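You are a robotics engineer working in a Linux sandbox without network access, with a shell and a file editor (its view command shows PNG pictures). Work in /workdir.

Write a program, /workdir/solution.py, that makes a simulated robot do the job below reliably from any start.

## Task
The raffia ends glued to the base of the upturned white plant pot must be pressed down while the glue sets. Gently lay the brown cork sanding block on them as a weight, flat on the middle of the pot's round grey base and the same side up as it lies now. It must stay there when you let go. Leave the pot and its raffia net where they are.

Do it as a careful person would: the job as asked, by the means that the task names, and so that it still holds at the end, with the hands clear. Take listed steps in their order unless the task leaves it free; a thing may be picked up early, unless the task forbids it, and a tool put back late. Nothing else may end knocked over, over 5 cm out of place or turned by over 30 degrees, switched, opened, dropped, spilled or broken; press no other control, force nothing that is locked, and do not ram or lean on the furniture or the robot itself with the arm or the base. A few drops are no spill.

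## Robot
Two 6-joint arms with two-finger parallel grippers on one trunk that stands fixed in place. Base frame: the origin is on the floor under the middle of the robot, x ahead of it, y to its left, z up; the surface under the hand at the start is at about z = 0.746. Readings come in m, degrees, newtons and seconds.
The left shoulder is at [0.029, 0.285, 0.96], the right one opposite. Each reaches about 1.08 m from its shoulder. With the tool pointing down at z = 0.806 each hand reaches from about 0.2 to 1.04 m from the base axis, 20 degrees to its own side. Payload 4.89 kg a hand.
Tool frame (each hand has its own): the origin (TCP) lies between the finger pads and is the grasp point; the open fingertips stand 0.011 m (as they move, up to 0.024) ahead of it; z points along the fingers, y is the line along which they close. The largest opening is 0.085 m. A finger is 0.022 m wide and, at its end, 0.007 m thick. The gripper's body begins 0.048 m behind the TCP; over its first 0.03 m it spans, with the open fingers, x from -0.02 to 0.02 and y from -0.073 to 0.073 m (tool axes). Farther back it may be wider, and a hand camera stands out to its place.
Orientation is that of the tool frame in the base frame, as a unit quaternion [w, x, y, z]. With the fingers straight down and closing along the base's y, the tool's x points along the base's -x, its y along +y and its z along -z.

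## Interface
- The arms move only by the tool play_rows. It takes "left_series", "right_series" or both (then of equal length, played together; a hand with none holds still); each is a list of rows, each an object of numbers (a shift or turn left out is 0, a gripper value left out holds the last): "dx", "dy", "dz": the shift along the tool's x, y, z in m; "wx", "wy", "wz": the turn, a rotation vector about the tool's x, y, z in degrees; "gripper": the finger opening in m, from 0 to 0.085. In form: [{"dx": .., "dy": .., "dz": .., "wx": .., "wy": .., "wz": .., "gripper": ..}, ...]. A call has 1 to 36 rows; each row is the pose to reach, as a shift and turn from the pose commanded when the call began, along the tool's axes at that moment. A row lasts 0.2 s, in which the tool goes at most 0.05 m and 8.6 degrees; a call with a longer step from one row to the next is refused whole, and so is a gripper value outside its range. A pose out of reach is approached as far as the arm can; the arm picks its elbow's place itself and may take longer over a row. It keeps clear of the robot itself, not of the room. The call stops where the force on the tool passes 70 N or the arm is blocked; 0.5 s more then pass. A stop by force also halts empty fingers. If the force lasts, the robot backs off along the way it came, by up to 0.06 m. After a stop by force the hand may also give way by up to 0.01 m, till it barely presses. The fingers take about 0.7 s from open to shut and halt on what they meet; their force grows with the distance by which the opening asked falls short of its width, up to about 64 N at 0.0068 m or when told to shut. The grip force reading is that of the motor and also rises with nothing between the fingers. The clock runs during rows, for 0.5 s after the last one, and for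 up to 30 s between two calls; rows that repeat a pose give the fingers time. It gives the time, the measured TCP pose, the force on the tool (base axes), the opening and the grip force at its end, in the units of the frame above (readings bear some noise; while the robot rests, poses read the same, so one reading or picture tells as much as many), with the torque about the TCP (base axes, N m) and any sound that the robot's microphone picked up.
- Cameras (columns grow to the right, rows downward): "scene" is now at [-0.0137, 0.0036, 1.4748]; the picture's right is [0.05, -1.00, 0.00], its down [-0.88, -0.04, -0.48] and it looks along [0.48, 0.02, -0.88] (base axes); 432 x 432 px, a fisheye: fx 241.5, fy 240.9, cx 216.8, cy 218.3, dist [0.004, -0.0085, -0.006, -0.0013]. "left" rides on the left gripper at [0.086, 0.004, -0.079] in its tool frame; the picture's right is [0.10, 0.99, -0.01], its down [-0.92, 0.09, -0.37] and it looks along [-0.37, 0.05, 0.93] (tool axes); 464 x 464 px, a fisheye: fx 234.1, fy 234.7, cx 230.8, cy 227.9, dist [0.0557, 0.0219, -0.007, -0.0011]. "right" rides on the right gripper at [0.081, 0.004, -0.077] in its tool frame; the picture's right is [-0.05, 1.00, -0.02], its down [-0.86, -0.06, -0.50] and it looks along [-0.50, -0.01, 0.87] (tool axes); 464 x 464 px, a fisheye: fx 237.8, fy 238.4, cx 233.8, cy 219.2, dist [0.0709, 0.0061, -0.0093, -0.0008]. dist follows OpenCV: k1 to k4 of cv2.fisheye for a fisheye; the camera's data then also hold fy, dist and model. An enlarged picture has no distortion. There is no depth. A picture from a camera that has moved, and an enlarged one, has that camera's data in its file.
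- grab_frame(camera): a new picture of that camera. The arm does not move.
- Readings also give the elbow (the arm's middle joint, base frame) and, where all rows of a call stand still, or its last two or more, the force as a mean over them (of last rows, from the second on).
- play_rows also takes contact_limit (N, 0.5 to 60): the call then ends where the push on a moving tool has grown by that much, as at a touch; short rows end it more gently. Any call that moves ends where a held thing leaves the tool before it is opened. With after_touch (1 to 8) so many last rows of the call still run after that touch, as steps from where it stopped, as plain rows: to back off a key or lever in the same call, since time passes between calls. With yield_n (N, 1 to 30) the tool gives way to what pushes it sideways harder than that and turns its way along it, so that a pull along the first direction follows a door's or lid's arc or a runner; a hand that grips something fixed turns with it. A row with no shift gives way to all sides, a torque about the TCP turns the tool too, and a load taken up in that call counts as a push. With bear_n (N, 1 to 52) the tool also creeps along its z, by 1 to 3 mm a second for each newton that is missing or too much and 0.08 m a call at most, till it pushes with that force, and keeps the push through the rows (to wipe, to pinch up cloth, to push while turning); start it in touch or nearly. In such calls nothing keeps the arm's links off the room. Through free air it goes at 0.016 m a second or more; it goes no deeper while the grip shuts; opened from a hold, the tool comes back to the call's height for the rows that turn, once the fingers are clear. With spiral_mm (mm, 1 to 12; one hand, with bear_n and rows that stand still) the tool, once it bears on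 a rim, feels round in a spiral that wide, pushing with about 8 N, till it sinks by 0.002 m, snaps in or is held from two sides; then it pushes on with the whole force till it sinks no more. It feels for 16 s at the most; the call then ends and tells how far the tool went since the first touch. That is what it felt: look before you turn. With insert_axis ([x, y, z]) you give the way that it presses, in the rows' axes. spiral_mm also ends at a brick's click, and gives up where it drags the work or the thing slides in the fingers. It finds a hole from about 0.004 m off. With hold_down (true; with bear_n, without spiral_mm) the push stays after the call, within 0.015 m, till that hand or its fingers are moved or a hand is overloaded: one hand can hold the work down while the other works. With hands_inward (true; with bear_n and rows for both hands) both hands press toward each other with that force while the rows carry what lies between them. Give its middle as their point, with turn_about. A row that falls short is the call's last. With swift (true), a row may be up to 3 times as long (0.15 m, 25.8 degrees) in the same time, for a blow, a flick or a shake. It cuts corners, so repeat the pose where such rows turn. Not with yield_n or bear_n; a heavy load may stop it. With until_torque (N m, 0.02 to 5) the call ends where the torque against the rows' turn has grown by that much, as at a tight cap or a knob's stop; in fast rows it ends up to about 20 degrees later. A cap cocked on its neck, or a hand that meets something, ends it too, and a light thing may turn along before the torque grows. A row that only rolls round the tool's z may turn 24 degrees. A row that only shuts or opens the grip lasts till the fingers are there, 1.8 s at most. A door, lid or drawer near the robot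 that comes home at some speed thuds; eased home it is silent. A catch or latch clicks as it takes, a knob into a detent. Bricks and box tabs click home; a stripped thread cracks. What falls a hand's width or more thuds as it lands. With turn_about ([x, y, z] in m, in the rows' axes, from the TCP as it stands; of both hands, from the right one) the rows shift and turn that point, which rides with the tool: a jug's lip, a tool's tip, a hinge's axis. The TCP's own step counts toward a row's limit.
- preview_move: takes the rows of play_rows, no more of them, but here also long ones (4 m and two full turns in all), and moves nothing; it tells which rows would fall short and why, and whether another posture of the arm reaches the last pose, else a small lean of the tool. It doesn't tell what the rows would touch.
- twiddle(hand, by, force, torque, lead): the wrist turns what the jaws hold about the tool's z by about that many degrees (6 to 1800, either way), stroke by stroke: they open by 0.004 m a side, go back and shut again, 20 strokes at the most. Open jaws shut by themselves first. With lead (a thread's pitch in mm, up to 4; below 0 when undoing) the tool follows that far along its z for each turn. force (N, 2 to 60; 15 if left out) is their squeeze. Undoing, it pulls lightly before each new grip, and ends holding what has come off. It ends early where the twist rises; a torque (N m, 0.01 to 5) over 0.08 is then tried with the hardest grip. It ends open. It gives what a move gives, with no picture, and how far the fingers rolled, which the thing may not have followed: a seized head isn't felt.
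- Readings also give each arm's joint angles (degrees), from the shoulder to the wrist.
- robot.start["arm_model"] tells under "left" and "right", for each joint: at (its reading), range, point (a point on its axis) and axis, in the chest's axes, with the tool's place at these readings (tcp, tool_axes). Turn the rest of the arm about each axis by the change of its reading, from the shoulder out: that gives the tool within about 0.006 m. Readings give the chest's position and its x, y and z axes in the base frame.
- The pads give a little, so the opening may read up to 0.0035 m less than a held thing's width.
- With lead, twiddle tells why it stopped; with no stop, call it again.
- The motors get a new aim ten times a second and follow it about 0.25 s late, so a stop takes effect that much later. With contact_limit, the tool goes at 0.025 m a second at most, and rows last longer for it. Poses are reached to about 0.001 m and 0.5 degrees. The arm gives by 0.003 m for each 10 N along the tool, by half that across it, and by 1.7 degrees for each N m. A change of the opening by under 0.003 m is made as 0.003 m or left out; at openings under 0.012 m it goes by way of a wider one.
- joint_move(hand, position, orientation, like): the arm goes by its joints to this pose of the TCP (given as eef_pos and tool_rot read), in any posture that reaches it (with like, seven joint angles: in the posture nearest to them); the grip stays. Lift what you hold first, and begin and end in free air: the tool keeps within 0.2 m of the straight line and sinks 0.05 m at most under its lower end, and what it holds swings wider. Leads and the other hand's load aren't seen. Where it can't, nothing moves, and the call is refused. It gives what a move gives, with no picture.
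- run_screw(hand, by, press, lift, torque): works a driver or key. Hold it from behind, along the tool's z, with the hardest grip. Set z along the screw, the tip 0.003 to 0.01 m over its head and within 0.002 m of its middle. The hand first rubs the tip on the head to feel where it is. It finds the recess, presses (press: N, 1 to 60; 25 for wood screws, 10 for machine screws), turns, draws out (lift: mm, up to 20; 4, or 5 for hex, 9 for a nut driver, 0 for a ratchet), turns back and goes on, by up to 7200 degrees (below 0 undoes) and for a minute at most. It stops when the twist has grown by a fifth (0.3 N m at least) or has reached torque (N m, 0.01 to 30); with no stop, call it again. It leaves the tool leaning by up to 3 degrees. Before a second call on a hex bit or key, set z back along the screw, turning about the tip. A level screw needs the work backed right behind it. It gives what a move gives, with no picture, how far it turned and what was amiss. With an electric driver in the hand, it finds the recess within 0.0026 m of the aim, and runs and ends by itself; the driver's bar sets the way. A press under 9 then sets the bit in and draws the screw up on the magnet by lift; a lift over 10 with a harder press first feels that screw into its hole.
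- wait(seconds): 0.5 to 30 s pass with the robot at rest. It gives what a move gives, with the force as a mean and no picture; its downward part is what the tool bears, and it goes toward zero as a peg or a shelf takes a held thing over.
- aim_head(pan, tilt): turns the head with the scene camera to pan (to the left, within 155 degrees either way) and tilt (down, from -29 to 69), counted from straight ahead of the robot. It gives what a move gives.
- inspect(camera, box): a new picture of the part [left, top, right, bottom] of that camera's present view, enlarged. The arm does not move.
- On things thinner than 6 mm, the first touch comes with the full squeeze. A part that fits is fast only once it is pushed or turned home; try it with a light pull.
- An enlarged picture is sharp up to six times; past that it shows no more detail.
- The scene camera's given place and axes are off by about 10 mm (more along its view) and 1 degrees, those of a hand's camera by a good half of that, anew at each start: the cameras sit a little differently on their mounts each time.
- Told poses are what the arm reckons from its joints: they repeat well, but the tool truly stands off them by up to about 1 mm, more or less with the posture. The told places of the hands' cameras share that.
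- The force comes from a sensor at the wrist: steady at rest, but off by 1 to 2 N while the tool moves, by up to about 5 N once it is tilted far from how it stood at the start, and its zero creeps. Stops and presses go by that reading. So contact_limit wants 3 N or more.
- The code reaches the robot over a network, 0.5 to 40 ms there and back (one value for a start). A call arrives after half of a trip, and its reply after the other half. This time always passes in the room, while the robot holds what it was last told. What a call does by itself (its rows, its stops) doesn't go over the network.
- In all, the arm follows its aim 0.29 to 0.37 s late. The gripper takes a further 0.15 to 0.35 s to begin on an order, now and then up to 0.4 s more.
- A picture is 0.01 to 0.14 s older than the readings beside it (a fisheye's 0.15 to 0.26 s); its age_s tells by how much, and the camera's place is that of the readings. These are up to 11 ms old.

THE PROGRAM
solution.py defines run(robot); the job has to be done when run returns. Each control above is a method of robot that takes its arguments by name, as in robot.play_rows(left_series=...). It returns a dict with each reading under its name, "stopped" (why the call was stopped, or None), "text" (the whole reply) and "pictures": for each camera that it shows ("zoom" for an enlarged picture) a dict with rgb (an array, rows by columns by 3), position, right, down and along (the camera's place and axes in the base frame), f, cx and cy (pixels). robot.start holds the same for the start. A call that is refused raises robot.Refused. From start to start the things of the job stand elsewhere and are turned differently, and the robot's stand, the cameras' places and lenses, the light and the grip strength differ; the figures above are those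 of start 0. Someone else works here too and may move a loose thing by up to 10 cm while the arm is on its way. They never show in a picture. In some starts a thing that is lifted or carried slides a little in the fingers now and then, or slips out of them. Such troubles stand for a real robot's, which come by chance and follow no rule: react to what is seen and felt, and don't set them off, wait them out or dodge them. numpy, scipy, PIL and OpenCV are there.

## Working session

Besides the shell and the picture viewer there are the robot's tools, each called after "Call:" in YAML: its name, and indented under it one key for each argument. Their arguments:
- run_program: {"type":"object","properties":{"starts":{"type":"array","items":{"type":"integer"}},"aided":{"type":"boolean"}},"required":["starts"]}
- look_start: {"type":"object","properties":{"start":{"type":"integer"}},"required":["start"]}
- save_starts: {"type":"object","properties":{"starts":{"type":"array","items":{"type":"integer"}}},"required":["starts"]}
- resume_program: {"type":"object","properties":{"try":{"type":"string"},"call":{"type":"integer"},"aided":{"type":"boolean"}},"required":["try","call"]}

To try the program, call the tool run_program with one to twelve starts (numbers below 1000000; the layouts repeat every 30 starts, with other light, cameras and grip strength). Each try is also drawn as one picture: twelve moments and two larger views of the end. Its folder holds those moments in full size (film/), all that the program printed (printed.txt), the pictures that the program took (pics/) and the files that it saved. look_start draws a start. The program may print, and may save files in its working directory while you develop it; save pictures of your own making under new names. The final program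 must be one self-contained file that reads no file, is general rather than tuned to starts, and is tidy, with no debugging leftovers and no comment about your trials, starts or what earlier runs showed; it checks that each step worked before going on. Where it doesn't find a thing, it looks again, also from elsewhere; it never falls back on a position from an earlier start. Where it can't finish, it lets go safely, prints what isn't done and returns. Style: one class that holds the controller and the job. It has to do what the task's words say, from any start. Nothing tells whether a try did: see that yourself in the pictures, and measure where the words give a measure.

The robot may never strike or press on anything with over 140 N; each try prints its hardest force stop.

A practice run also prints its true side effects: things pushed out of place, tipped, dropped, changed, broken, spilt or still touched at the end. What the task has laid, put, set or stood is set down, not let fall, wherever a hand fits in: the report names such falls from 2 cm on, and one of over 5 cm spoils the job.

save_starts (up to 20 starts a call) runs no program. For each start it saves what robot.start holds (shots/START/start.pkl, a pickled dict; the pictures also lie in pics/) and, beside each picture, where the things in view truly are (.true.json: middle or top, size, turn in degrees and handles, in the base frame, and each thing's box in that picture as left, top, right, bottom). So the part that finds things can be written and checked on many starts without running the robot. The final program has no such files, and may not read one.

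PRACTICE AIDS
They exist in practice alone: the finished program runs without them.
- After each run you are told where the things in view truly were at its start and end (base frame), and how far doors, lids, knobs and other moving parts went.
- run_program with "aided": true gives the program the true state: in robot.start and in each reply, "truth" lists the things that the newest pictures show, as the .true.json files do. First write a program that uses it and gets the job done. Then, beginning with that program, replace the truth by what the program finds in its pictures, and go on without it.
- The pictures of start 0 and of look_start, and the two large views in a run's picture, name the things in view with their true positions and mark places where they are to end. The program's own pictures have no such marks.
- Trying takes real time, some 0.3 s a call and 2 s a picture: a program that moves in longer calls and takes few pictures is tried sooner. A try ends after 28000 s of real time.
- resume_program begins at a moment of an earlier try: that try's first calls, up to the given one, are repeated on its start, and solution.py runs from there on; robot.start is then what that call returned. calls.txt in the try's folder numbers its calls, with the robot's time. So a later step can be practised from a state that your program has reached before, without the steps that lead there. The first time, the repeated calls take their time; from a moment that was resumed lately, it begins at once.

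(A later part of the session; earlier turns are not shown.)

```bash
cd /workdir && ls && cat build.py && cat vision.py
```

```text
build.py
control.py
control_v1.py
data.py
explore1.py
explore2.py
h1.py
h2.py
m.png
m2.png
m3.png
m_left.png
m_right.png
m_scene.png
mont.py
pics
rep.py
runs
shots
solution.py
start0
summ.py
t1.py
t10.py
t11.py
t12.py
t2.py
t3.py
t4.py
t5.py
t6.py
t7.py
t8.py
t9.py
vision.py
vision_v1.py
import sys
s=open('vision.py').read()+open('control.py').read()
if 'clean' in sys.argv: s=''.join(l for l in s.splitlines(True) if not l.rstrip().endswith('#DBG'))
for a in sys.argv[1:]:
    if a.endswith('.py'): s+='\n\n'+open(a).read()
open('solution.py','w').write(s); compile(s,'solution.py','exec')
"""Lay the cork sanding block flat on the middle of the upturned pot's grey base."""
from types import SimpleNamespace

import cv2
import numpy as np
from scipy.ndimage import gaussian_filter1d, maximum_filter1d, uniform_filter1d
from scipy.optimize import least_squares
from scipy.spatial.transform import Rotation

UP = np.array([0.0, 0.0, 1.0])
LEVEL = np.eye(3)

# Rough sizes (m) that guide the search; places and heights are measured.
TABLE_Z = 0.75
BLOCK_SIZE = np.array([0.11, 0.062, 0.03])
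POT_HEIGHT = 0.17
POT_RADIUS = 0.115
BASE_RADIUS = 0.062

# The arm (m, degrees). The twist is the hand's turn about the vertical from the middle of its range.
SIDES = {"left": 1, "right": -1}
SHOULDER = np.array([0.06, 0.42, 0.96])
ARM_OFFSET, ARM_LENGTH, WRIST_LINK, HAND_LENGTH = 0.134, 0.817, 0.1, 0.242
CAMERA = np.array([0.085, 0.0, -0.08])
MOST_TWIST = 173
OPEN = 0.085

# The way of working (m, degrees, N). Leaning lengthens the reach and turns the hand's camera straight down.
PARKED = np.array([0.42, 0.6, 1.12])
LEAN = 30
LAY_TWIST = 150
OVER_POT = 0.085
BEFORE_POT = 0.28
GRASP_DEPTH = 0.0035
SQUEEZE = 0.008
TOUCH = 1.5
BUMP = 8
ATTEMPTS = 14

# The ways in which a fallen block may lie wrong: upside down, on a long side, on an end. Each has its size (along
# the hand, across it, upward), where it is grasped (back and down from the middle of its top), the lean for that,
# and the twist at which it is set down again after a quarter turn.
WRONG_LIES = (
    SimpleNamespace(size=BLOCK_SIZE, back=0.0, down=GRASP_DEPTH, lean=45, twist=90),
    SimpleNamespace(size=BLOCK_SIZE[[0, 2, 1]], back=0.0, down=0.012, lean=45, twist=0),
    SimpleNamespace(size=BLOCK_SIZE[[2, 1, 0]], back=0.009, down=0.045, lean=60, twist=90),
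)


def unit(vectors):
    return vectors / np.linalg.norm(vectors, axis=-1, keepdims=True)


def turned(yaw):
    return Rotation.from_euler("z", yaw, degrees=True).as_matrix()


def blur(image, sigma):
    return cv2.GaussianBlur(np.float32(image), (0, 0), sigma)


def sample(image, pixels):
    return cv2.remap(np.float32(image), np.float32(pixels), None, cv2.INTER_LINEAR,
                     borderMode=cv2.BORDER_REPLICATE)


def mean_under(image, mask):
    return cv2.filter2D(np.float32(image), -1, np.float32(mask / mask.sum()))


def square_grid(reach, pitch):
    steps = np.arange(-round(reach / pitch), round(reach / pitch) + 1) * pitch
    return np.stack(np.meshgrid(steps, steps), axis=-1)


def project(picture, points):
    """Pixels at which points show in a fisheye or an enlarged picture."""
    offset = np.asarray(points) - picture["position"]
    x, y, z = (offset @ picture[axis] for axis in ("right", "down", "along"))
    if picture.get("model") == "fisheye":
        radius = np.hypot(x, y) + 1e-12
        angle = np.minimum(np.arctan2(radius, z), 1.4)
        scale = angle * np.polyval([*picture["dist"][::-1], 1.0], angle**2) / radius
    else:
        scale = 1.0 / np.maximum(z, 1e-3)
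    return np.stack([picture["cx"] + picture["f"] * scale * x,
                     picture["cy"] + picture.get("fy", picture["f"]) * scale * y], axis=-1)


def redraw(picture, origin, half, pitch, axes=LEVEL):
    """The picture drawn to scale on the x-y plane of `axes` through `origin`."""
    counts = np.round(np.broadcast_to(half, 2) / pitch).astype(int)
    grid = np.stack(np.meshgrid(*(np.arange(2 * n + 1) for n in counts)), axis=-1)

    def place(cells):
        return origin + (np.asarray(cells) - counts) * pitch @ axes[:, :2].T

    pixels = project(picture, place(grid))
    rgb = sample(picture["rgb"], pixels)
    inside = np.all((pixels > 0) & (pixels < np.array(picture["rgb"].shape[1::-1]) - 1), axis=-1)
    return SimpleNamespace(rgb=rgb, shade=np.log(rgb.mean(axis=2) + 10), place=place,
                           seen=inside & (rgb.max(axis=2) > 15))


def crossing(eyes, targets):
    """The point nearest to the sight lines from `eyes` to `targets`, and their worst miss."""
    across = [LEVEL - np.outer(ray, ray) for ray in unit(np.subtract(targets, eyes))]
    point = np.linalg.solve(sum(across), sum(a @ eye for a, eye in zip(across, eyes)))
    return point, max(np.linalg.norm(a @ (point - eye)) for a, eye in zip(across, eyes))


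def mount_error(picture, gap):
    """How far a hand camera sits from its told place, by the outline of the open fingertips.

    The picture's camera data and the result are in the tool frame. None if the outline isn't clear.
    """
    inner, outer, side, tip = gap / 2, gap / 2 + 0.007, 0.01, 0.011
    outline = np.array([(-side, inner, tip - 0.03), (-side, inner, tip), (side, inner, tip),
                        (side, outer, tip), (side, outer, tip - 0.01)])
    points, normals = [], []
    for corners in (outline, outline * (1, -1, 1)):
        inside = project(picture, corners.mean(axis=0))
        for start, end in zip(corners, corners[1:]):
            count = round(np.linalg.norm(end - start) / 0.002)
            ends = project(picture, [start, end])
            normal = unit((ends[1] - ends[0])[::-1] * (1, -1))
            points.extend(np.linspace(start, end, count + 2)[1:-1])
            normals.extend([normal * np.sign(normal @ (ends.mean(axis=0) - inside))] * count)
    shade = blur(np.log(picture["rgb"].max(axis=2) + 20.0), 0.7)
    error = np.zeros(3)
    for reach, step, width in ((0.0225, 0.0015, 3.0), (0.003, 0.0003, 1.2)):
        steps = np.arange(-reach, reach + step / 2, step)
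        guesses = error + np.stack(np.meshgrid(steps, steps, steps), axis=-1).reshape(-1, 3)
        pixels = project(picture, np.array(points) - guesses[:, None])
        out = width * np.array(normals)
        contrast = np.tanh((sample(shade, pixels + out) - sample(shade, pixels - out)) / 0.6).mean(axis=1)
        error = guesses[contrast.argmax()]
    mount_error.score = contrast.max()  #DBG
    return error if contrast.max() > 0.45 else None


def speckle(shade):
    """Grain that runs in no one direction, at 1 mm a pixel: high on cork, low on wood and edges."""
    gy, gx = np.gradient(blur(shade, 0.8) - blur(shade, 3))
    xx, yy, xy = (blur(product, 3) for product in (gx * gx, gy * gy, gx * gy))
    return np.sqrt(np.maximum((xx + yy) / 2 - np.hypot((xx - yy) / 2, xy), 0))


def brown(plan):
    red, green, blue = np.moveaxis(blur(plan.rgb, 2), 2, 0)
    return (red > 1.15 * blue) & (red > 0.9 * green) & (green > 0.95 * blue) & plan.seen


def spot_block(picture, near, half):
    """Rough middle and yaw of a block-sized patch of brown speckle on the level of `near`, or None."""
    plan = redraw(picture, near, half, 0.001)
    cork = (np.minimum(speckle(plan.shade), 0.02) * brown(plan))[::2, ::2]
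    best, found = 0.007, None
    for yaw in range(0, 180, 5):
        beyond = (np.abs(square_grid(0.09, 0.002) @ turned(yaw)[:2, :2]) - BLOCK_SIZE[:2] / 2).max(axis=-1)
        mean = mean_under(cork, beyond < 0)
        spread = np.sqrt(np.maximum(mean_under(cork**2, beyond < 0) - mean**2, 0))
        score = mean - mean_under(cork, (beyond > 0.006) & (beyond < 0.02)) - spread / 2
        _, peak, _, cell = cv2.minMaxLoc(score)
        if peak > best:
            best, found = peak, (plan.place(2 * np.array(cell)), float(yaw))
    spot_block.score = best  #DBG
    return found


def straight_edges(plan):
    """How clearly an edge runs across the plan's x, and across its y; changes of colour count more than of light."""
    tone = blur(np.log(plan.rgb + 10), 0.7)
    across_x, across_y = np.linalg.norm(np.gradient(tone - 0.6 * tone.mean(axis=2, keepdims=True), axis=(1, 0)), axis=3)
    return np.tanh(np.array([across_x - 1.5 * across_y, across_y - 1.5 * across_x]).clip(0) / 0.015)


def spot_box(pictures, near, half):
    """Foot, yaw and lie of a brown block on the level of `near`, by its silhouette in all the pictures, or None."""
    grid = square_grid(half, 0.002)
    best, found = 0.0, None
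    for yaw in range(0, 180, 3):
        axes = turned(yaw)
        feet = [straight_edges(redraw(picture, near, half, 0.002, axes)) for picture in pictures]
        for lie in WRONG_LIES:
            cells = np.round(lie.size / 2 / 0.002).astype(int)
            sides, likely = [], np.linalg.norm(grid, axis=-1) < half - 0.05
            for picture, foot in zip(pictures, feet):
                plan = redraw(picture, near + lie.size[2] * UP, half, 0.002, axes)
                top, eye = straight_edges(plan), (picture["position"] - near) @ axes
                likely &= blur(brown(plan), 4) > 0.8
                for k, sign in ((0, -1), (0, 1), (1, -1), (1, 1)):
                    edge = np.where(sign * (eye[k] - grid[..., k]) > 0, foot[k], top[k])
                    line = uniform_filter1d(maximum_filter1d(edge, 3, axis=1 - k), 2 * cells[1 - k] - 1, axis=k)
                    sides.append(np.roll(line, -sign * cells[k], axis=1 - k))
            _, peak, _, cell = cv2.minMaxLoc(blur(np.min(sides, axis=0) + np.mean(sides, axis=0), 0.7) / 2 * likely)
            if peak > best:
                best, found = peak, (plan.place(cell) - lie.size[2] * UP, float(yaw), lie)
    spot_box.score = best  #DBG
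    return found


def outline_block(picture, near, rough_yaw):
    """Middle, yaw, and length and width of the speckled face seen from straight above, or None."""
    fits = []
    for yaw in rough_yaw + np.arange(-7, 7.1, 0.5):
        plan = redraw(picture, near, BLOCK_SIZE[:2] / 2 + 0.02, 0.0005, turned(yaw))
        sharpness, edges = [], []
        for shade in (plan.shade.T, plan.shade):
            strip = shade[:, 55:-55]
            grain = np.abs(gaussian_filter1d(strip, 1.2) - gaussian_filter1d(strip, 8)).mean(axis=1)
            rise = gaussian_filter1d(np.minimum(grain / np.median(grain), 0.8), 2, order=1)
            low, high = rise[:70].argmax(), len(rise) - 70 + rise[-70:].argmin()
            sharpness += [rise[low], -rise[high]]
            edges.append((low, high))
        fits.append((sharpness, plan.place(np.mean(edges, axis=1)), yaw, np.ptp(edges, axis=1) * 0.0005))
    sharpness, middle, yaw, size = max(fits, key=lambda fit: sum(fit[0]))
    outline_block.score = min(sharpness)  #DBG
    if min(sharpness) < 0.015 or np.any(np.abs(size / BLOCK_SIZE[:2] - 1) > 0.2):
        return None
    return middle, yaw, size


def flecks(picture, middle, axes, half):
    """Places and descriptors of the flecks that the picture shows on a plane."""
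    plan = redraw(picture, middle, half, 0.0005, axes)
    grain = blur(plan.shade, 1.0) - blur(plan.shade, 12)
    image = np.uint8(np.clip(128 + 45 * grain / np.sqrt(blur(grain**2, 16) + 0.03**2), 0, 255))
    points, descriptors = cv2.SIFT_create().detectAndCompute(image, np.uint8(plan.seen))
    return plan.place(np.reshape([point.pt for point in points], (-1, 2))), descriptors


def match_face(picture, pattern, middle, axes, half):
    """Middle and axes of the face with the known fleck pattern, sought round a guess, or None."""
    marks, known = pattern
    places, descriptors = flecks(picture, middle, axes, half)
    if len(places) < 20:
        return None
    pairs = [(best.queryIdx, best.trainIdx) for best, second in cv2.BFMatcher().knnMatch(known, descriptors, k=2)
             if best.distance < 0.8 * second.distance]
    if len(pairs) < 20:
        return None
    marks, places = marks[[pair[0] for pair in pairs]], places[[pair[1] for pair in pairs]]
    warp, agree = cv2.findHomography(marks[:, :2] * 1000, (places - middle) @ axes[:, :2] * 1000, cv2.RANSAC, 1.0)
    if warp is None or agree.sum() < 20:
        return None
    marks, rays = marks[agree.ravel() > 0], unit(places[agree.ravel() > 0] - picture["position"])

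    def pose(change):
        return middle + axes @ change[:3], axes @ Rotation.from_rotvec(change[3:]).as_matrix()

    def misfit(change):
        new_middle, new_axes = pose(change)
        return (unit(new_middle + marks @ new_axes.T - picture["position"]) - rays).ravel()

    guess = [*warp[:2, 2] / 1000, 0, 0, 0, np.arctan2(warp[1, 0], warp[0, 0])]
    match_face.score = int(agree.sum())  #DBG
    return pose(least_squares(misfit, guess, loss="soft_l1", f_scale=0.002, x_scale="jac").x)


def spot_base(picture, near, half):
    """Rough middle of a grey disc on a white, netted body, on the level of `near`, or None."""
    top, waist = (redraw(picture, near - drop * UP, half, 0.002) for drop in (0, 0.6 * POT_HEIGHT))
    brightest = np.percentile(picture["rgb"].min(axis=2), 99)

    def tones(plan):
        low, high = plan.rgb.min(axis=2), plan.rgb.max(axis=2)
        neutral = np.clip((low / (high + 1) - 0.58) / 0.14, 0, 1) * plan.seen
        light = np.clip((low / brightest - 0.62) / 0.14, 0, 1)
        return neutral * (1 - light) * (low > 0.2 * brightest), neutral * light

    (grey, white), (_, body) = tones(top), tones(waist)
    warmth = np.log((waist.rgb[..., 0] + 10) / (waist.rgb[..., 2] + 10))
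    net = np.minimum(np.abs(blur(warmth, 0.8) - blur(warmth, 4)) / 0.04, 1)
    radius = np.linalg.norm(square_grid(0.09, 0.002), axis=-1) / BASE_RADIUS
    score = (mean_under(grey, radius < 0.9) * np.minimum(mean_under(white, (radius > 0.9) & (radius < 1.35)), 0.5)
             * mean_under(body, radius < 1.1) * mean_under(net, radius < 1.1))
    _, peak, _, cell = cv2.minMaxLoc(score)
    spot_base.score = (peak, cv2.circle(score.copy(), cell, 35, 0, -1).max())  #DBG
    return top.place(cell) if peak > 0.03 else None


def outline_base(picture, near):
    """Middle of the bare grey base, sought round `near` and on its level, or None."""
    plan = redraw(picture, near, 0.2, 0.001)
    slope = np.stack(np.gradient(blur(np.log(plan.rgb[..., 2] + 10), 0.8))[::-1], axis=-1)
    on_edge = (np.linalg.norm(slope, axis=-1) > 0.03) & plan.seen
    edges, outward = np.argwhere(on_edge)[:, ::-1], unit(slope[on_edge])
    votes = np.zeros(on_edge.shape)
    for radius in BASE_RADIUS / 0.001 * np.linspace(0.75, 1.15, 25):
        hits = np.round(edges - radius * outward).astype(int)
        hits = hits[np.all((hits >= 0) & (hits < len(votes)), axis=1)]
        np.add.at(votes, (hits[:, 1], hits[:, 0]), 1)
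    neutral = (plan.rgb.min(axis=2) > 0.6 * plan.rgb.max(axis=2)) & plan.seen
    middle = plan.place(cv2.minMaxLoc(blur(votes, 2) * blur(neutral, 20))[3])
    for _ in range(2):
        middle, share = fit_rim(picture, middle)
    return middle if share > 0.52 else None


def fit_rim(picture, near):
    """Middle of the base's rim, a few millimetres from `near`, and the share of that rim which shows."""
    angles = np.radians(np.arange(0, 360, 2))
    spokes = np.stack([np.cos(angles), np.sin(angles), np.zeros_like(angles)], axis=1)
    radii = np.arange(0.75 * BASE_RADIUS, 1.25 * BASE_RADIUS, 0.00025)
    blue = sample(blur(picture["rgb"][..., 2], 0.8), project(picture, near + spokes[:, None] * radii[:, None]))
    rise = gaussian_filter1d(blue, 2, order=1)
    fits = []
    for radius in BASE_RADIUS * np.linspace(0.92, 1.12, 6):
        rim = spokes[:, :2] * radii[np.where(np.abs(radii - radius) < 0.004, rise, -np.inf).argmax(axis=1), None]
        fit = least_squares(lambda circle, points: np.linalg.norm(points - circle[:2], axis=1) - circle[2],
                            [0, 0, radius], loss="cauchy", f_scale=0.0007, args=(rim,))
        fits.append((np.mean(np.abs(fit.fun) < 0.001), *fit.x))
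    share, x, y, _ = max(fits)
    outline_base.score = (share, _)  #DBG
    return near + (x, y, 0), share
```

```bash
cd /workdir && cat control.py
```

```text
def shoulder(hand):
    return SHOULDER * (1, SIDES[hand], 1)


def bearing(hand, place):
    """Direction in which the arm stretches to reach `place`."""
    x, y, _ = place - shoulder(hand)
    return np.degrees(np.arctan2(y, x) + SIDES[hand] * np.arcsin(ARM_OFFSET / max(np.hypot(x, y), ARM_OFFSET)))


def tool_axes(hand, place, twist, lean=LEAN):
    """Axes of a hand that points down but for its lean, which swings the fingertips under the camera."""
    heading = bearing(hand, place) + 180 + SIDES[hand] * twist
    return Rotation.from_euler("ZYX", [heading, -lean, 180], degrees=True).as_matrix()


def twist_and_lean(hand, place, axes):
    heading, pitch, _ = Rotation.from_matrix(axes).as_euler("ZYX", degrees=True)
    return SIDES[hand] * ((heading - bearing(hand, place)) % 360 - 180), -pitch


def spare_reach(hand, place, twist, lean=LEAN):
    """How much farther the arm could stretch in this pose."""
    along = tool_axes(hand, place, twist, lean)[:, 2]
    wrist = place - HAND_LENGTH * along
    outward, across, _ = turned(bearing(hand, wrist)).T
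    span = wrist - WRIST_LINK * unit(np.cross(along, across)) - shoulder(hand)
    return ARM_LENGTH - np.hypot(span @ outward, span[2])


def require(condition, trouble):
    if not condition:
        raise RuntimeError(trouble)


class Job:
    """Finds the pot and the block, lays the block on the pot and checks it. A failed step raises RuntimeError."""

    def __init__(self, robot):
        self.robot = robot
        self.reading = robot.start
        self.hand = "left"
        self.mount_errors = {}
        self.base = None        # middle of the pot's base
        self.base_sure = False
        self.table = TABLE_Z
        self.block = None       # middle and axes of the block's upper face, as last known
        self.pattern = None     # the flecks on that face
        self.width = None
        self.landing = None     # twist, lean and height of the tool at which what it holds rests on the table

    # Moving

    def pose(self, hand=None):
        hand = hand or self.hand
        axes = Rotation.from_quat(np.roll(self.reading[f"{hand}_tool_rot"], -1)).as_matrix()
        return np.array(self.reading[f"{hand}_eef_pos"]), axes

    def stance(self):
        return twist_and_lean(self.hand, *self.pose())

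    def play(self, hand, rows, **guard):
        carrying = self.holding()
        self.reading = self.robot.play_rows(**{f"{hand}_series": rows}, **guard)
        if carrying:
            self.block = self.pose()
        self.log("play", len(rows), *(self.reading[f"{hand}_{k}"] for k in ("eef_pos", "contact_force", "finger_gap", "finger_force", "joint angles")), self.reading["stopped"])  #DBG
        require(not self.reading["stopped"], self.reading["stopped"])

    def move(self, place, twist, lean=LEAN, step=0.025, hand=None, **guard):
        """Go in a straight line, by at most `step` a row, while the twist and the lean change evenly."""
        hand = hand or self.hand
        start, axes = self.pose(hand)
        ends = np.array([[*start, *twist_and_lean(hand, start, axes)], [*place, twist, lean]])
        change = np.abs(ends[1] - ends[0])
        count = int(np.linalg.norm(change[:3]) / step + change[3:].sum() / 6) + 1
        path = np.linspace(*ends, count + 1)[1:]
        for part in np.array_split(path, count // 25 + 1):
            start, axes = self.pose(hand)
            rows = []
            for point in part:
                turn = Rotation.from_matrix(axes.T @ tool_axes(hand, point[:3], *point[3:]))
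                values = [*(point[:3] - start) @ axes, *turn.as_rotvec(degrees=True)]
                rows.append(dict(zip(("dx", "dy", "dz", "wx", "wy", "wz"), map(float, values))))
            self.play(hand, rows, **guard)
        require(np.linalg.norm(self.pose(hand)[0] - place) < 0.012, "the arm can't reach that far")

    def grip(self, *openings):
        self.play(self.hand, [{"gripper": float(opening)} for opening in openings])

    def holding(self):
        return self.reading[f"{self.hand}_finger_force"] > 4

    def above(self, spot):
        return np.array([*spot[:2], self.base[2] + OVER_POT])

    def short_of(self, spot, distance):
        return spot - distance * turned(bearing(self.hand, spot))[:, 0]

    def rise(self):
        """Go straight up till the hand and its load clear the pot."""
        place, _ = self.pose()
        if self.base is not None and place[2] < self.above(place)[2] - 0.01:
            self.move(self.above(place), *self.stance(), step=0.015)

    def travel(self, spot, twist, lean=LEAN):
        """Go above `spot`, higher than the pot; a wide turn is made in front of the pot if reach is short."""
        self.rise()
        present, _ = self.stance()
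        way = np.linspace([*self.pose()[0], present], [*self.above(spot), twist], 12)
        if abs(twist - present) > 30 and min(spare_reach(self.hand, point[:3], point[3]) for point in way) < 0.02:
            turning_place = self.above(self.short_of(self.base, BEFORE_POT))
            self.move(turning_place, present)
            self.move(turning_place, twist)
        self.move(self.above(spot), twist, lean)

    def hover(self, spot, twist):
        """Bring the hand's camera straight above `spot`, or as near as the arm reaches."""
        place = self.above(spot - tool_axes(self.hand, spot, twist) @ CAMERA)
        lacking = max(0.005 - spare_reach(self.hand, place, twist), 0)
        self.travel(self.short_of(place, 1.1 * lacking), twist)

    def park(self):
        self.rise()
        for hand, side in SIDES.items():
            twist, _ = twist_and_lean(hand, *self.pose(hand))
            self.move(PARKED * (1, side, 1), twist, lean=0, step=0.04, hand=hand)

    def feel_down(self, most, step=0.001):
        """Sink step by step till something bears the load."""
        def push():
            self.reading = self.robot.wait(seconds=0.5)
            self.log("push", self.reading[f"{self.hand}_contact_force"])  #DBG
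            return self.reading[f"{self.hand}_contact_force"][2]

        free = push()
        row = dict(zip(("dx", "dy", "dz"), map(float, -step * UP @ self.pose()[1])))
        for _ in range(round(most / step)):
            self.play(self.hand, [row])
            if push() - free > TOUCH:
                return
        raise RuntimeError("nothing is felt under the block")

    # Looking

    def look(self, target=None, half=None, camera=None):
        """A picture taken at rest; with a target, enlarged to show `half` metres each way from it."""
        camera = camera or self.hand
        self.reading = self.robot.wait(seconds=0.5)
        picture = self.robot.grab_frame(camera=camera)["pictures"][camera]
        if target is not None:
            size = len(picture["rgb"])
            reach = int(min(picture["f"] * np.arctan2(half, np.linalg.norm(target - picture["position"])), size / 3))
            column, row = np.clip(project(picture, target), reach, size - reach).astype(int).tolist()
            box = [column - reach, row - reach, column + reach, row + reach]
            picture = self.robot.inspect(camera=camera, box=box)["pictures"]["zoom"]
        self.keep(picture, camera)  #DBG
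        if camera in self.mount_errors:
            return dict(picture, position=picture["position"] + self.pose(camera)[1] @ self.mount_errors[camera])
        return picture

    def views(self, level):
        """Pictures of the table, each with its middle on `level`: from the head, then from the hand."""
        for pan in (0, 20, -20):
            self.park()
            self.robot.aim_head(pan=pan, tilt=45)
            target = turned(pan) @ (0.68, 0.0, TABLE_Z)
            yield self.look(target, 0.4, camera="scene"), np.array([*target[:2], level])
        for y in (0.2, 0.0, -0.2):
            self.rise()
            self.move((0.55, y, PARKED[2]), self.stance()[0])
            yield self.look(), np.array([0.65, y, level])

    def calibrate(self):
        """Learn how the hand's camera really sits, from its dark fingers seen against several backgrounds."""
        pictures = []
        for distance in (0.3, 0.15, 0.0):
            self.hover(self.short_of(self.base, distance), LAY_TWIST)
            pictures.append(self.look())
        place, axes = self.pose()
        blend = dict(pictures[-1], rgb=np.max([picture["rgb"] for picture in pictures], axis=0))
        blend["position"] = blend["position"] - place
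        blend.update({key: blend[key] @ axes for key in ("position", "right", "down", "along")})
        error = mount_error(blend, self.reading[f"{self.hand}_finger_gap"])
        self.log("MOUNT", self.hand, error, mount_error.score)  #DBG
        if error is not None:
            self.mount_errors[self.hand] = error

    def find_base(self):
        for picture, target in self.views(TABLE_Z + POT_HEIGHT):
            guess = spot_base(picture, target, 0.5)
            self.log("SPOTBASE", guess, spot_base.score)  #DBG
            if guess is None:
                continue
            self.base = guess
            self.choose_hand()
            if self.hand not in self.mount_errors:
                self.calibrate()
            self.base_sure = self.measure_base()
            if self.base_sure:
                return
        raise RuntimeError("the pot's base isn't found")

    def measure_base(self):
        """Cross a slanting and a vertical sight line to the middle of the base."""
        eyes, middles = [], [self.base]
        for distance in (0.11, 0.0):
            self.hover(self.short_of(middles[-1], distance), LAY_TWIST)
            picture = self.look()
            eyes.append(picture["position"])
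            middles.append(outline_base(picture, middles[-1]))
            self.log("OUTBASE", middles[-1], outline_base.score)  #DBG
            if middles[-1] is None:
                return False
        base, miss = crossing(eyes, middles[1:])
        self.log("BASE", base, miss)  #DBG
        if miss > 0.003 or abs(base[2] - self.base[2]) > 0.04:
            return False
        self.base = base
        if self.pattern is None:
            self.table = base[2] - POT_HEIGHT
        return True

    def block_guesses(self, spot, level):
        """Where the block was last, then wherever `spot` finds it on `level` in other views, then the pot."""
        if self.block is not None:
            yield self.block
        for picture, target in self.views(level):
            guess = spot(picture, target, 0.4)
            self.log("SPOTBLOCK", guess and guess[:2], getattr(spot_box, "score", 0), spot_block.score)  #DBG
            if guess is not None:
                yield guess[0], turned(guess[1])
        yield self.base, tool_axes(self.hand, self.base, LAY_TWIST)

    def find_block(self):
        """Get the camera above the block, following it if it is moved, and measure it if it lies face up."""
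        last_known = self.block
        for middle, axes in self.block_guesses(spot_block, self.table + BLOCK_SIZE[2]):
            on_pot = np.linalg.norm((middle - self.base)[:2]) < BASE_RADIUS
            middle = np.array([*middle[:2], (self.base[2] if on_pot else self.table) + BLOCK_SIZE[2]])
            for _ in range(4):
                self.hover(middle, self.grasp_twist(self.hand, middle, axes))
                seen = spot_block(self.look(middle, 0.2), middle, 0.22)
                self.log("HOVER", seen, spot_block.score)  #DBG
                if seen is None:
                    break
                if np.linalg.norm(seen[0] - middle) < 0.02 and self.measure_block(*seen):
                    return True
                middle, axes = seen[0], turned(seen[1])
        self.block = last_known
        return False

    def find_fallen_block(self):
        """Foot, yaw and lie of a block that has fallen over; two views tell it from its shadow."""
        for middle, _ in self.block_guesses(lambda picture, *area: spot_box([picture], *area), self.table):
            foot = np.array([*middle[:2], self.table])
            for _ in range(3):
                pictures = []
                for distance in (0.1, 0.0):
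                    self.hover(self.short_of(foot, distance), LAY_TWIST)
                    pictures.append(self.look())
                seen = spot_box(pictures, foot, 0.22)
                self.log("BOX", seen and (*seen[:2], seen[2].size[2]), spot_box.score)  #DBG
                if seen is None:
                    break
                if np.linalg.norm(seen[0] - foot) < 0.03:
                    return seen
                foot = seen[0]
        raise RuntimeError("the block isn't found")

    def measure_block(self, middle, yaw):
        picture = self.look(middle, 0.1)
        if self.pattern is None:
            self.learn_block(picture, middle, yaw)
        self.block = self.pattern and match_face(picture, self.pattern, middle, turned(yaw), 0.1)
        self.log("BLOCK", self.block and self.block[0], self.block and self.block[1][:, 2], self.width, getattr(match_face, "score", 0))  #DBG
        return self.block is not None

    def learn_block(self, picture, middle, yaw):
        """Note the flecks on the block's upper face; a second view gives its height and so their scale."""
        outline = outline_block(picture, middle, yaw)
        self.log("OUTLINE", outline, outline_block.score)  #DBG
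        if outline is None:
            return
        middle, yaw, size = outline
        axes = turned(yaw)
        places, descriptors = flecks(picture, middle, axes, size / 2 - 0.001)
        marks = (places - middle) @ axes
        self.move(self.short_of(self.pose()[0], 0.1), self.stance()[0])
        second = self.look(middle, 0.1)
        again = match_face(second, (marks, descriptors), middle, axes, 0.1)
        if again is None:
            return
        top, miss = crossing([picture["position"], second["position"]], [middle, again[0]])
        self.log("STEREO", top, miss, len(marks), match_face.score)  #DBG
        if miss < 0.002 and abs(top[2] - middle[2]) < 0.02:
            scale = (top - picture["position"])[2] / (middle - picture["position"])[2]
            self.pattern, self.width = (scale * marks, descriptors), scale * size[1]
            self.table = top[2] - BLOCK_SIZE[2]

    def sight_block(self, near):
        """Measure from close by the block that is expected with its upper face at `near`."""
        seen = match_face(self.look(), self.pattern, near, LEVEL, 0.09)
        require(seen is not None, "the block isn't seen where it should be")
        self.log("SIGHT", seen[0], seen[0] - near, seen[1][:, 2], match_face.score)  #DBG
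        self.block = seen
        return seen

    # The job

    def grasp_twist(self, hand, middle, axes):
        """Of the two ways to take the block across its width, the one with reach and room beside the pot."""
        def merit(twist):
            bulges = middle + np.array([CAMERA, -HAND_LENGTH * UP]) @ tool_axes(hand, middle, twist).T - self.base
            room = np.maximum(np.linalg.norm(bulges[:, :2], axis=1) - POT_RADIUS, bulges[:, 2]).min()
            return min(spare_reach(hand, self.above(middle), twist), 0.04), min(room, 0.085), twist

        along = twist_and_lean(hand, middle, axes)[0] % 180
        return max(np.clip([along, along - 180], -MOST_TWIST, MOST_TWIST), key=merit)

    def choose_hand(self):
        """Change hands if the present one is short of reach and the other has more."""
        def merit(hand):
            spare = spare_reach(hand, self.above(self.base), LAY_TWIST)
            if self.block is not None:
                spare = min(spare, spare_reach(hand, self.above(self.block[0]), self.grasp_twist(hand, *self.block)))
            return min(spare, 0.015), hand == self.hand

        hand = max(SIDES, key=merit)
        if hand != self.hand:
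            self.park()
            self.hand, self.base_sure = hand, False

    def pick(self):
        middle, axes = self.block
        twist = self.grasp_twist(self.hand, middle, axes)
        self.travel(middle, twist)
        for height, leeway in ((0.04, 0.02), (-GRASP_DEPTH, 0.006)):
            self.move(middle + height * UP, twist, step=0.005, contact_limit=BUMP)
            expected, (middle, axes) = middle, self.sight_block(middle)
            skew = (twist_and_lean(self.hand, middle, axes)[0] - twist + 90) % 180 - 90
            require(np.linalg.norm(middle - expected) < leeway and abs(skew) < 12, "the block has moved")
            twist = np.clip(twist + skew, -MOST_TWIST, MOST_TWIST)
            self.move(middle + height * UP, twist, step=0.005)
        self.take(self.width, landing=(LAY_TWIST, LEAN, BLOCK_SIZE[2]))

    def take(self, width, landing):
        self.landing = landing
        self.grip(width + SQUEEZE, width - SQUEEZE)
        require(self.holding(), "the fingers didn't close on the block")
        self.move(self.pose()[0] + 0.02 * UP, *self.stance(), step=0.005, contact_limit=BUMP)

    def tumble(self, foot, yaw, lie):
        """Give a fallen block a quarter turn and set it down in front of the pot."""
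        twist = self.grasp_twist(self.hand, foot + lie.size[2] * UP, turned(yaw))
        place = foot + tool_axes(self.hand, foot, twist, 0) @ (-lie.back, 0, lie.down - lie.size[2])
        self.travel(place, twist, lie.lean)
        self.move(place, twist, lie.lean, step=0.005, contact_limit=BUMP)
        self.take(lie.size[1], landing=(lie.twist, lie.lean - 90, lie.size[0] / 2 + lie.back))
        self.free_hand()

    def approach(self):
        """Carry the block to just short of the pot, and make sure that the pot still stands there."""
        for distance in (BEFORE_POT, 0.16, 0.16):
            self.travel(self.short_of(self.base, distance), LAY_TWIST)
            seen = outline_base(self.look(), self.base)
            self.log("RECHECK", None if seen is None else seen - self.base, outline_base.score)  #DBG
            require(self.holding(), "the block has slipped out")
            if seen is not None:
                if np.linalg.norm(seen - self.base) < 0.007:
                    return
                self.base = seen
        self.base_sure = False
        raise RuntimeError("the pot isn't where it was")

    def sight_hold(self):
        """The middle of the block's upper face in the tool frame, and the lean that makes the block level."""
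        place, axes = self.pose()
        middle, face = self.sight_block(place)
        require(self.holding(), "the block has slipped out")
        normal = face[:, 2] @ axes
        self.log("LEVEL", (middle - place) @ axes, np.degrees(np.arctan2(normal[0], -normal[2])))  #DBG
        return (middle - place) @ axes, np.degrees(np.arctan2(normal[0], -normal[2]))

    def over_base(self, height, offset, level_lean):
        """The pose that holds the block `height` above the middle of the base, as level as the reach allows."""
        for lean in np.linspace(np.clip(level_lean, 0, 50), LEAN, 10):
            axes = tool_axes(self.hand, self.base, LAY_TWIST, lean)
            place = self.base + (height + BLOCK_SIZE[2]) * UP - axes @ offset
            if spare_reach(self.hand, place, LAY_TWIST, lean) > 0.003:
                break
        return place, LAY_TWIST, lean

    def lay(self):
        offset, lean = self.sight_hold()
        sag = -(self.pose()[1] @ offset)[2]
        require(sag < 0.008 and abs(lean - LEAN) < 12, "the block has slid in the fingers")
        self.move(*self.over_base(0.05, offset, lean))
        for height in (0.03, 0.012):
            self.move(*self.over_base(height, *self.sight_hold()), step=0.003, contact_limit=BUMP)
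        self.feel_down(0.03)
        miss = self.sight_block(self.pose()[0])[0] - self.base - BLOCK_SIZE[2] * UP
        require(np.linalg.norm(miss[:2]) < 0.015 and miss[2] < 0.018, "the block didn't come down on the base")
        self.let_go()

    def let_go(self):
        self.grip(min(self.reading[f"{self.hand}_finger_gap"] + 0.003, OPEN), OPEN)
        self.move(self.pose()[0] + 0.03 * UP, *self.stance(), step=0.005)

    def check(self):
        """See from above, twice, that the block lies still and flat on the middle of the base."""
        self.hover(self.base, LAY_TWIST)
        for _ in range(2):
            self.robot.wait(seconds=1.0)
            picture = self.look(self.base, 0.11)
            seen = match_face(picture, self.pattern, self.base + BLOCK_SIZE[2] * UP, LEVEL, 0.1)
            require(seen is not None, "the block didn't stay on the base")
            self.block = middle, axes = seen
            rim, share = fit_rim(picture, self.base)
            require(share > 0.45, "the base's rim doesn't show round the block")
            offset = np.linalg.norm((middle - rim)[:2])
            tilt = np.degrees(np.arccos(min(axes[2, 2], 1.0)))
            self.log("CHECK", middle, None if rim is None else rim - self.base, outline_base.score, offset, tilt)  #DBG
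            require(offset < 0.008 and tilt < 7, "the block doesn't lie flat on the middle of the base")
        return offset, tilt

    def free_hand(self):
        """Open the hand and raise it; a block that it holds is first set on the table in front of the pot."""
        if self.holding():
            twist, lean, height = self.landing
            spot = np.array([*self.short_of(self.base, BEFORE_POT)[:2], self.table])
            self.travel(spot, twist)
            self.move(spot + 0.1 * UP, twist, step=0.015)
            self.move(spot + 0.09 * UP, twist, lean)
            self.move(spot + (height + 0.025) * UP, twist, lean, step=0.003, contact_limit=BUMP)
            self.feel_down(0.045, step=0.002)
            self.let_go()
        self.grip(OPEN)
        self.rise()

    def attempt(self):
        self.free_hand()
        if self.base_sure:
            self.choose_hand()
        if not self.base_sure:
            self.find_base()
        if not self.find_block():
            require(self.pattern is not None, "the block isn't found")
            self.tumble(*self.find_fallen_block())
            raise RuntimeError("the block had fallen over")
        self.pick()
        self.approach()
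        self.lay()
        return self.check()

    def run(self):
        outcome = "Not done: the block doesn't lie on the middle of the pot's base."
        for _ in range(ATTEMPTS):
            try:
                offset, tilt = self.attempt()
            except (RuntimeError, self.robot.Refused) as trouble:
                print(f"Setback: {trouble}.")
                self.log("SETBACK", trouble)  #DBG
            else:
                outcome = f"Done: the block lies {offset * 1000:.0f} mm from the base's middle, tilted by {tilt:.0f} degrees."
                break
        for _ in range(3):
            try:
                self.free_hand()
                self.park()
                break
            except (RuntimeError, self.robot.Refused) as trouble:
                print(f"The hands aren't clear yet: {trouble}.")
        print(outcome)
#DBG
    def log(self, *words):  #DBG
        np.set_printoptions(precision=4, suppress=True, linewidth=200, legacy="1.25")  #DBG
        print(self.reading["time_s"], *words, file=open("out.txt", "a"))  #DBG
#DBG
    def keep(self, picture, camera):  #DBG
        import pickle, inspect  #DBG
        pickle.dump((inspect.stack()[2].function, camera, picture, {k: v for k, v in self.reading.items() if k != "pictures"}, dict(self.mount_errors), self.base, self.block), open("pics.pkl", "ab"))  #DBG


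def run(robot):
    Job(robot).run()
```

```bash
cd /workdir && cat h1.py; echo ------; cat h2.py; echo ------; cat t11.py; echo ------; cat t12.py; echo -----; cat data.py; echo ----; cat rep.py; ls runs | tail -30
```

```text
import json
LAY={0.509:0,0.718:1,0.597:2,0.518:3,0.579:4,0.641:5,0.65:6,0.635:7,0.633:8,0.514:9,0.469:10,0.576:11,0.756:12,0.441:13,0.528:14,0.481:15}
PLAN={0:('drop',.16),1:('drop',.12),2:('drop',.09),3:('drop',.065),4:('drop',.04),5:('shift',(.07,.06)),6:('shift',(-.08,.04)),9:('right',0),13:('right',0),7:('drop',.2),8:('drop',.14)}
class Test(Job):
    def truth(self):
        T=[t for c in(self.hand,'scene') for t in self.robot.grab_frame(camera=c)['truth'] if t['name']=='sanding block']
        print('TRUTH',T and {k:T[0][k] for k in('centre','yaw','tilt')})
    def approach(self):
        if self.plan[0]=='shift2': self.base=self.base+[*self.plan[1],0]; self.plan=('',0)
        super().approach()
        if self.plan[0]=='drop':
            self.travel(self.short_of(self.base,self.plan[1]),LAY_TWIST); self.plan=('',0)
            self.grip(.07); self.robot.wait(seconds=1); self.truth(); raise RuntimeError('test drop')
    def pick(self):
        if self.plan[0]=='shift': self.block=(self.block[0]+[*self.plan[1],0],self.block[1]); self.plan=('shift2',self.plan[1])
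        super().pick()
def run(robot):
    j=Test(robot); x=[t for t in robot.start['truth'] if t['name']=='sanding block'][0]['centre'][0]
    j.plan=PLAN[LAY[round(x,3)]]; print(j.plan)
    if j.plan[0]=='right': j.hand='right'
    j.run()
------
import pickle
class Test(Job):
    def tumble(self,f,y,lie):
        self.lie=lie; super().tumble(f,y,lie)
    def shoot(self,tag):
        foot=np.array([*self.block[0][:2],self.table]); P=[]; foot-=tool_axes(self.hand,foot,self.landing[0],0)[:,0]*(self.lie.size[2]/2-self.lie.down)
        for d in(.1,0):
            self.hover(self.short_of(foot,d),LAY_TWIST); P+=[self.look(),self.look(foot,.2)]
        T=[t for t in self.robot.grab_frame(camera=self.hand)['truth'] if t['name']=='sanding block']
        P.append(next(self.views(self.table))[0])
        print(tag,foot.round(3),T and [T[0][k] for k in('centre','yaw','tilt')]); pickle.dump((tag,bearing(self.hand,foot)+180+self.landing[0],foot,P),open('box.pkl','ab'))
        return foot,bearing(self.hand,foot)+180+self.landing[0]
def run(robot):
    j=Test(robot); j.find_base(); j.find_block(); m,a=j.block; A,B,C=WRONG_LIES
    try:
        j.tumble(m-.03*UP,np.degrees(np.arctan2(a[1,0],a[0,0])),A); f,y=j.shoot('C')
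        j.tumble(f,y,C); f,y=j.shoot('A')
        j.tumble(f,y,SimpleNamespace(**dict(vars(A),twist=0))); f,y=j.shoot('C')
        j.tumble(f,y+90,SimpleNamespace(size=BLOCK_SIZE[[1,2,0]],back=.015,down=.045,lean=60,twist=90)); f,y=j.shoot('B')
        j.tumble(f,y,B); f,y=j.shoot('C')
    except RuntimeError as e: print(e)
------
from vision import *; from data import *
import re,time
np.set_printoptions(precision=3,suppress=True,linewidth=200)
for run in('runs/012_start0','runs/012_start3'):
    t=float(re.search(r'([\d.]+) SETBACK test',open(run+'/out.txt').read())[1]); n=0
    for fn,p,rd,base,block in pics(run):
        if rd['time_s']>t and n<11:
            n+=1; sc=p['position'][2]>1.4; near=np.array([*((.68,0) if sc else p['position'][:2]),base[2]-.173]); t0=time.time()
            r=spot_box(p,near,.45 if sc else .24); dt=time.time()-t0; spot_block(p,near+.03*UP,.45 if fn=='views' else .22); a=spot_block.score; spot_block(p,base+.03*UP,.12)
            print(run[-2:],fn,sc,p['position'],r[0],r[1],r[2].size[2],round(spot_box.score,2),round(dt,1),'false',round(a,4),round(spot_block.score,4))
------
from vision import *; from data import *
import re
def after(run):
    t=float(re.search(r'([\d.]+) SETBACK test',open(run+'/out.txt').read())[1]); return [p for fn,p,rd,base,block in pics(run) if rd['time_s']>t]
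a=after('runs/012_start0'); b=after('runs/012_start3')
ims=[redraw(a[0],np.array([.65,.134,.808]),.11,.0005).rgb,redraw(b[1],np.array([.605,.178,.788]),.11,.0005).rgb,redraw(b[2],np.array([.605,.178,.788]),.11,.0005).rgb]
cv2.imwrite('m.png',np.hstack(ims)[...,::-1])
-----
import pickle,glob,numpy as np
def logs():
    for f in sorted(glob.glob('runs/00[34]*/log.pkl')):
        L=pickle.load(open(f,'rb')); T={}; D={}
        for tag,r in L:
            for t in r.get('truth') or []: T.setdefault(t['name'],t)
            if tag=='start':
                for k,v in r['pictures'].items(): D['start_'+k]=dict(v,rep=r)
            elif r['pictures']: D.setdefault(tag,dict(list(r['pictures'].values())[0],rep=r))
        yield f.split('/')[1],D,T['sanding block'],np.array(T['white plant pot base']['top'])
def sheet(rows,name):
    import cv2
    def c(i):
        i=np.clip(i,0,255).astype(np.uint8)
        return np.dstack([i]*3) if i.ndim==2 else i
    cv2.imwrite(name,np.vstack([np.hstack([cv2.resize(c(i),(240,240),interpolation=cv2.INTER_AREA) for i in r]) for r in rows])[...,::-1])

def in_tool(r,h):
    from scipy.spatial.transform import Rotation
    c=r['pictures'][h]; R=Rotation.from_quat(np.roll(r[h+'_tool_rot'],-1)).as_matrix()
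    return dict(c,position=(c['position']-r[h+'_eef_pos'])@R,**{k:c[k]@R for k in('right','down','along')})
def ax(c): return np.stack([c[k] for k in('right','down','along')],1)
def pics(run):
    f=open(f'{run}/pics.pkl','rb')
    while True:
        try: fn,cam,p,rd,me,base,block=pickle.load(f)
        except EOFError: return
        if cam in me:
            from scipy.spatial.transform import Rotation
            p=dict(p,position=p['position']+Rotation.from_quat(np.roll(rd[cam+'_tool_rot'],-1)).as_matrix()@me[cam])
        yield fn,p,rd,base,block
----
import sys,glob,re
for f in sorted(glob.glob(f'runs/{sys.argv[1]}*/out.txt')):
    L=open(f).read().splitlines(); g=lambda k:[l.split(k,1)[1].strip() for l in L if f' {k} ' in l]
    num=lambda s:[float(x) for x in re.findall(r'-?\d+\.?\d*(?:e-?\d+)?',s)]
    pushes=[num(x)[2] for x in g('push')]
    fz=max(abs(v) for x in g('play') for v in num(x)[4:7])
    print(f.split('/')[1],'mount',[[round(v*1000) for v in num(x)[:-1]]+[round(num(x)[-1],2)] for x in g('MOUNT')],
      'pot',[[round(v,2) for v in num(x)[-2:]] for x in g('SPOTBASE')],'rim',[round(num(x)[-2],2) for x in g('OUTBASE')+g('RECHECK')],
      'blk',[round(num(x)[-1]*1000,1) for x in g('SPOTBLOCK')+g('HOVER')],'out',[round(num(x)[-1],3) for x in g('OUTLINE')],
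      'sift',min([int(num(x)[-1]) for x in g('SIGHT')] or [0]),'push',len(pushes),max(pushes or [0]),'F',fz,'chk',[[round(num(x)[-4],2),round(num(x)[-1],1)] for x in g('CHECK')][-1:])
010_start34
010_start35
011_start36
011_start37
011_start38
011_start39
011_start40
011_start41
011_start42
011_start43
011_start44
011_start45
011_start60
011_start61
012_start0
012_start1
012_start2
012_start3
012_start4
012_start5
012_start6
012_start9
013_start15
013_start31
013_start40
013_start43
014_start10
014_start15
014_start31
014_start43
```

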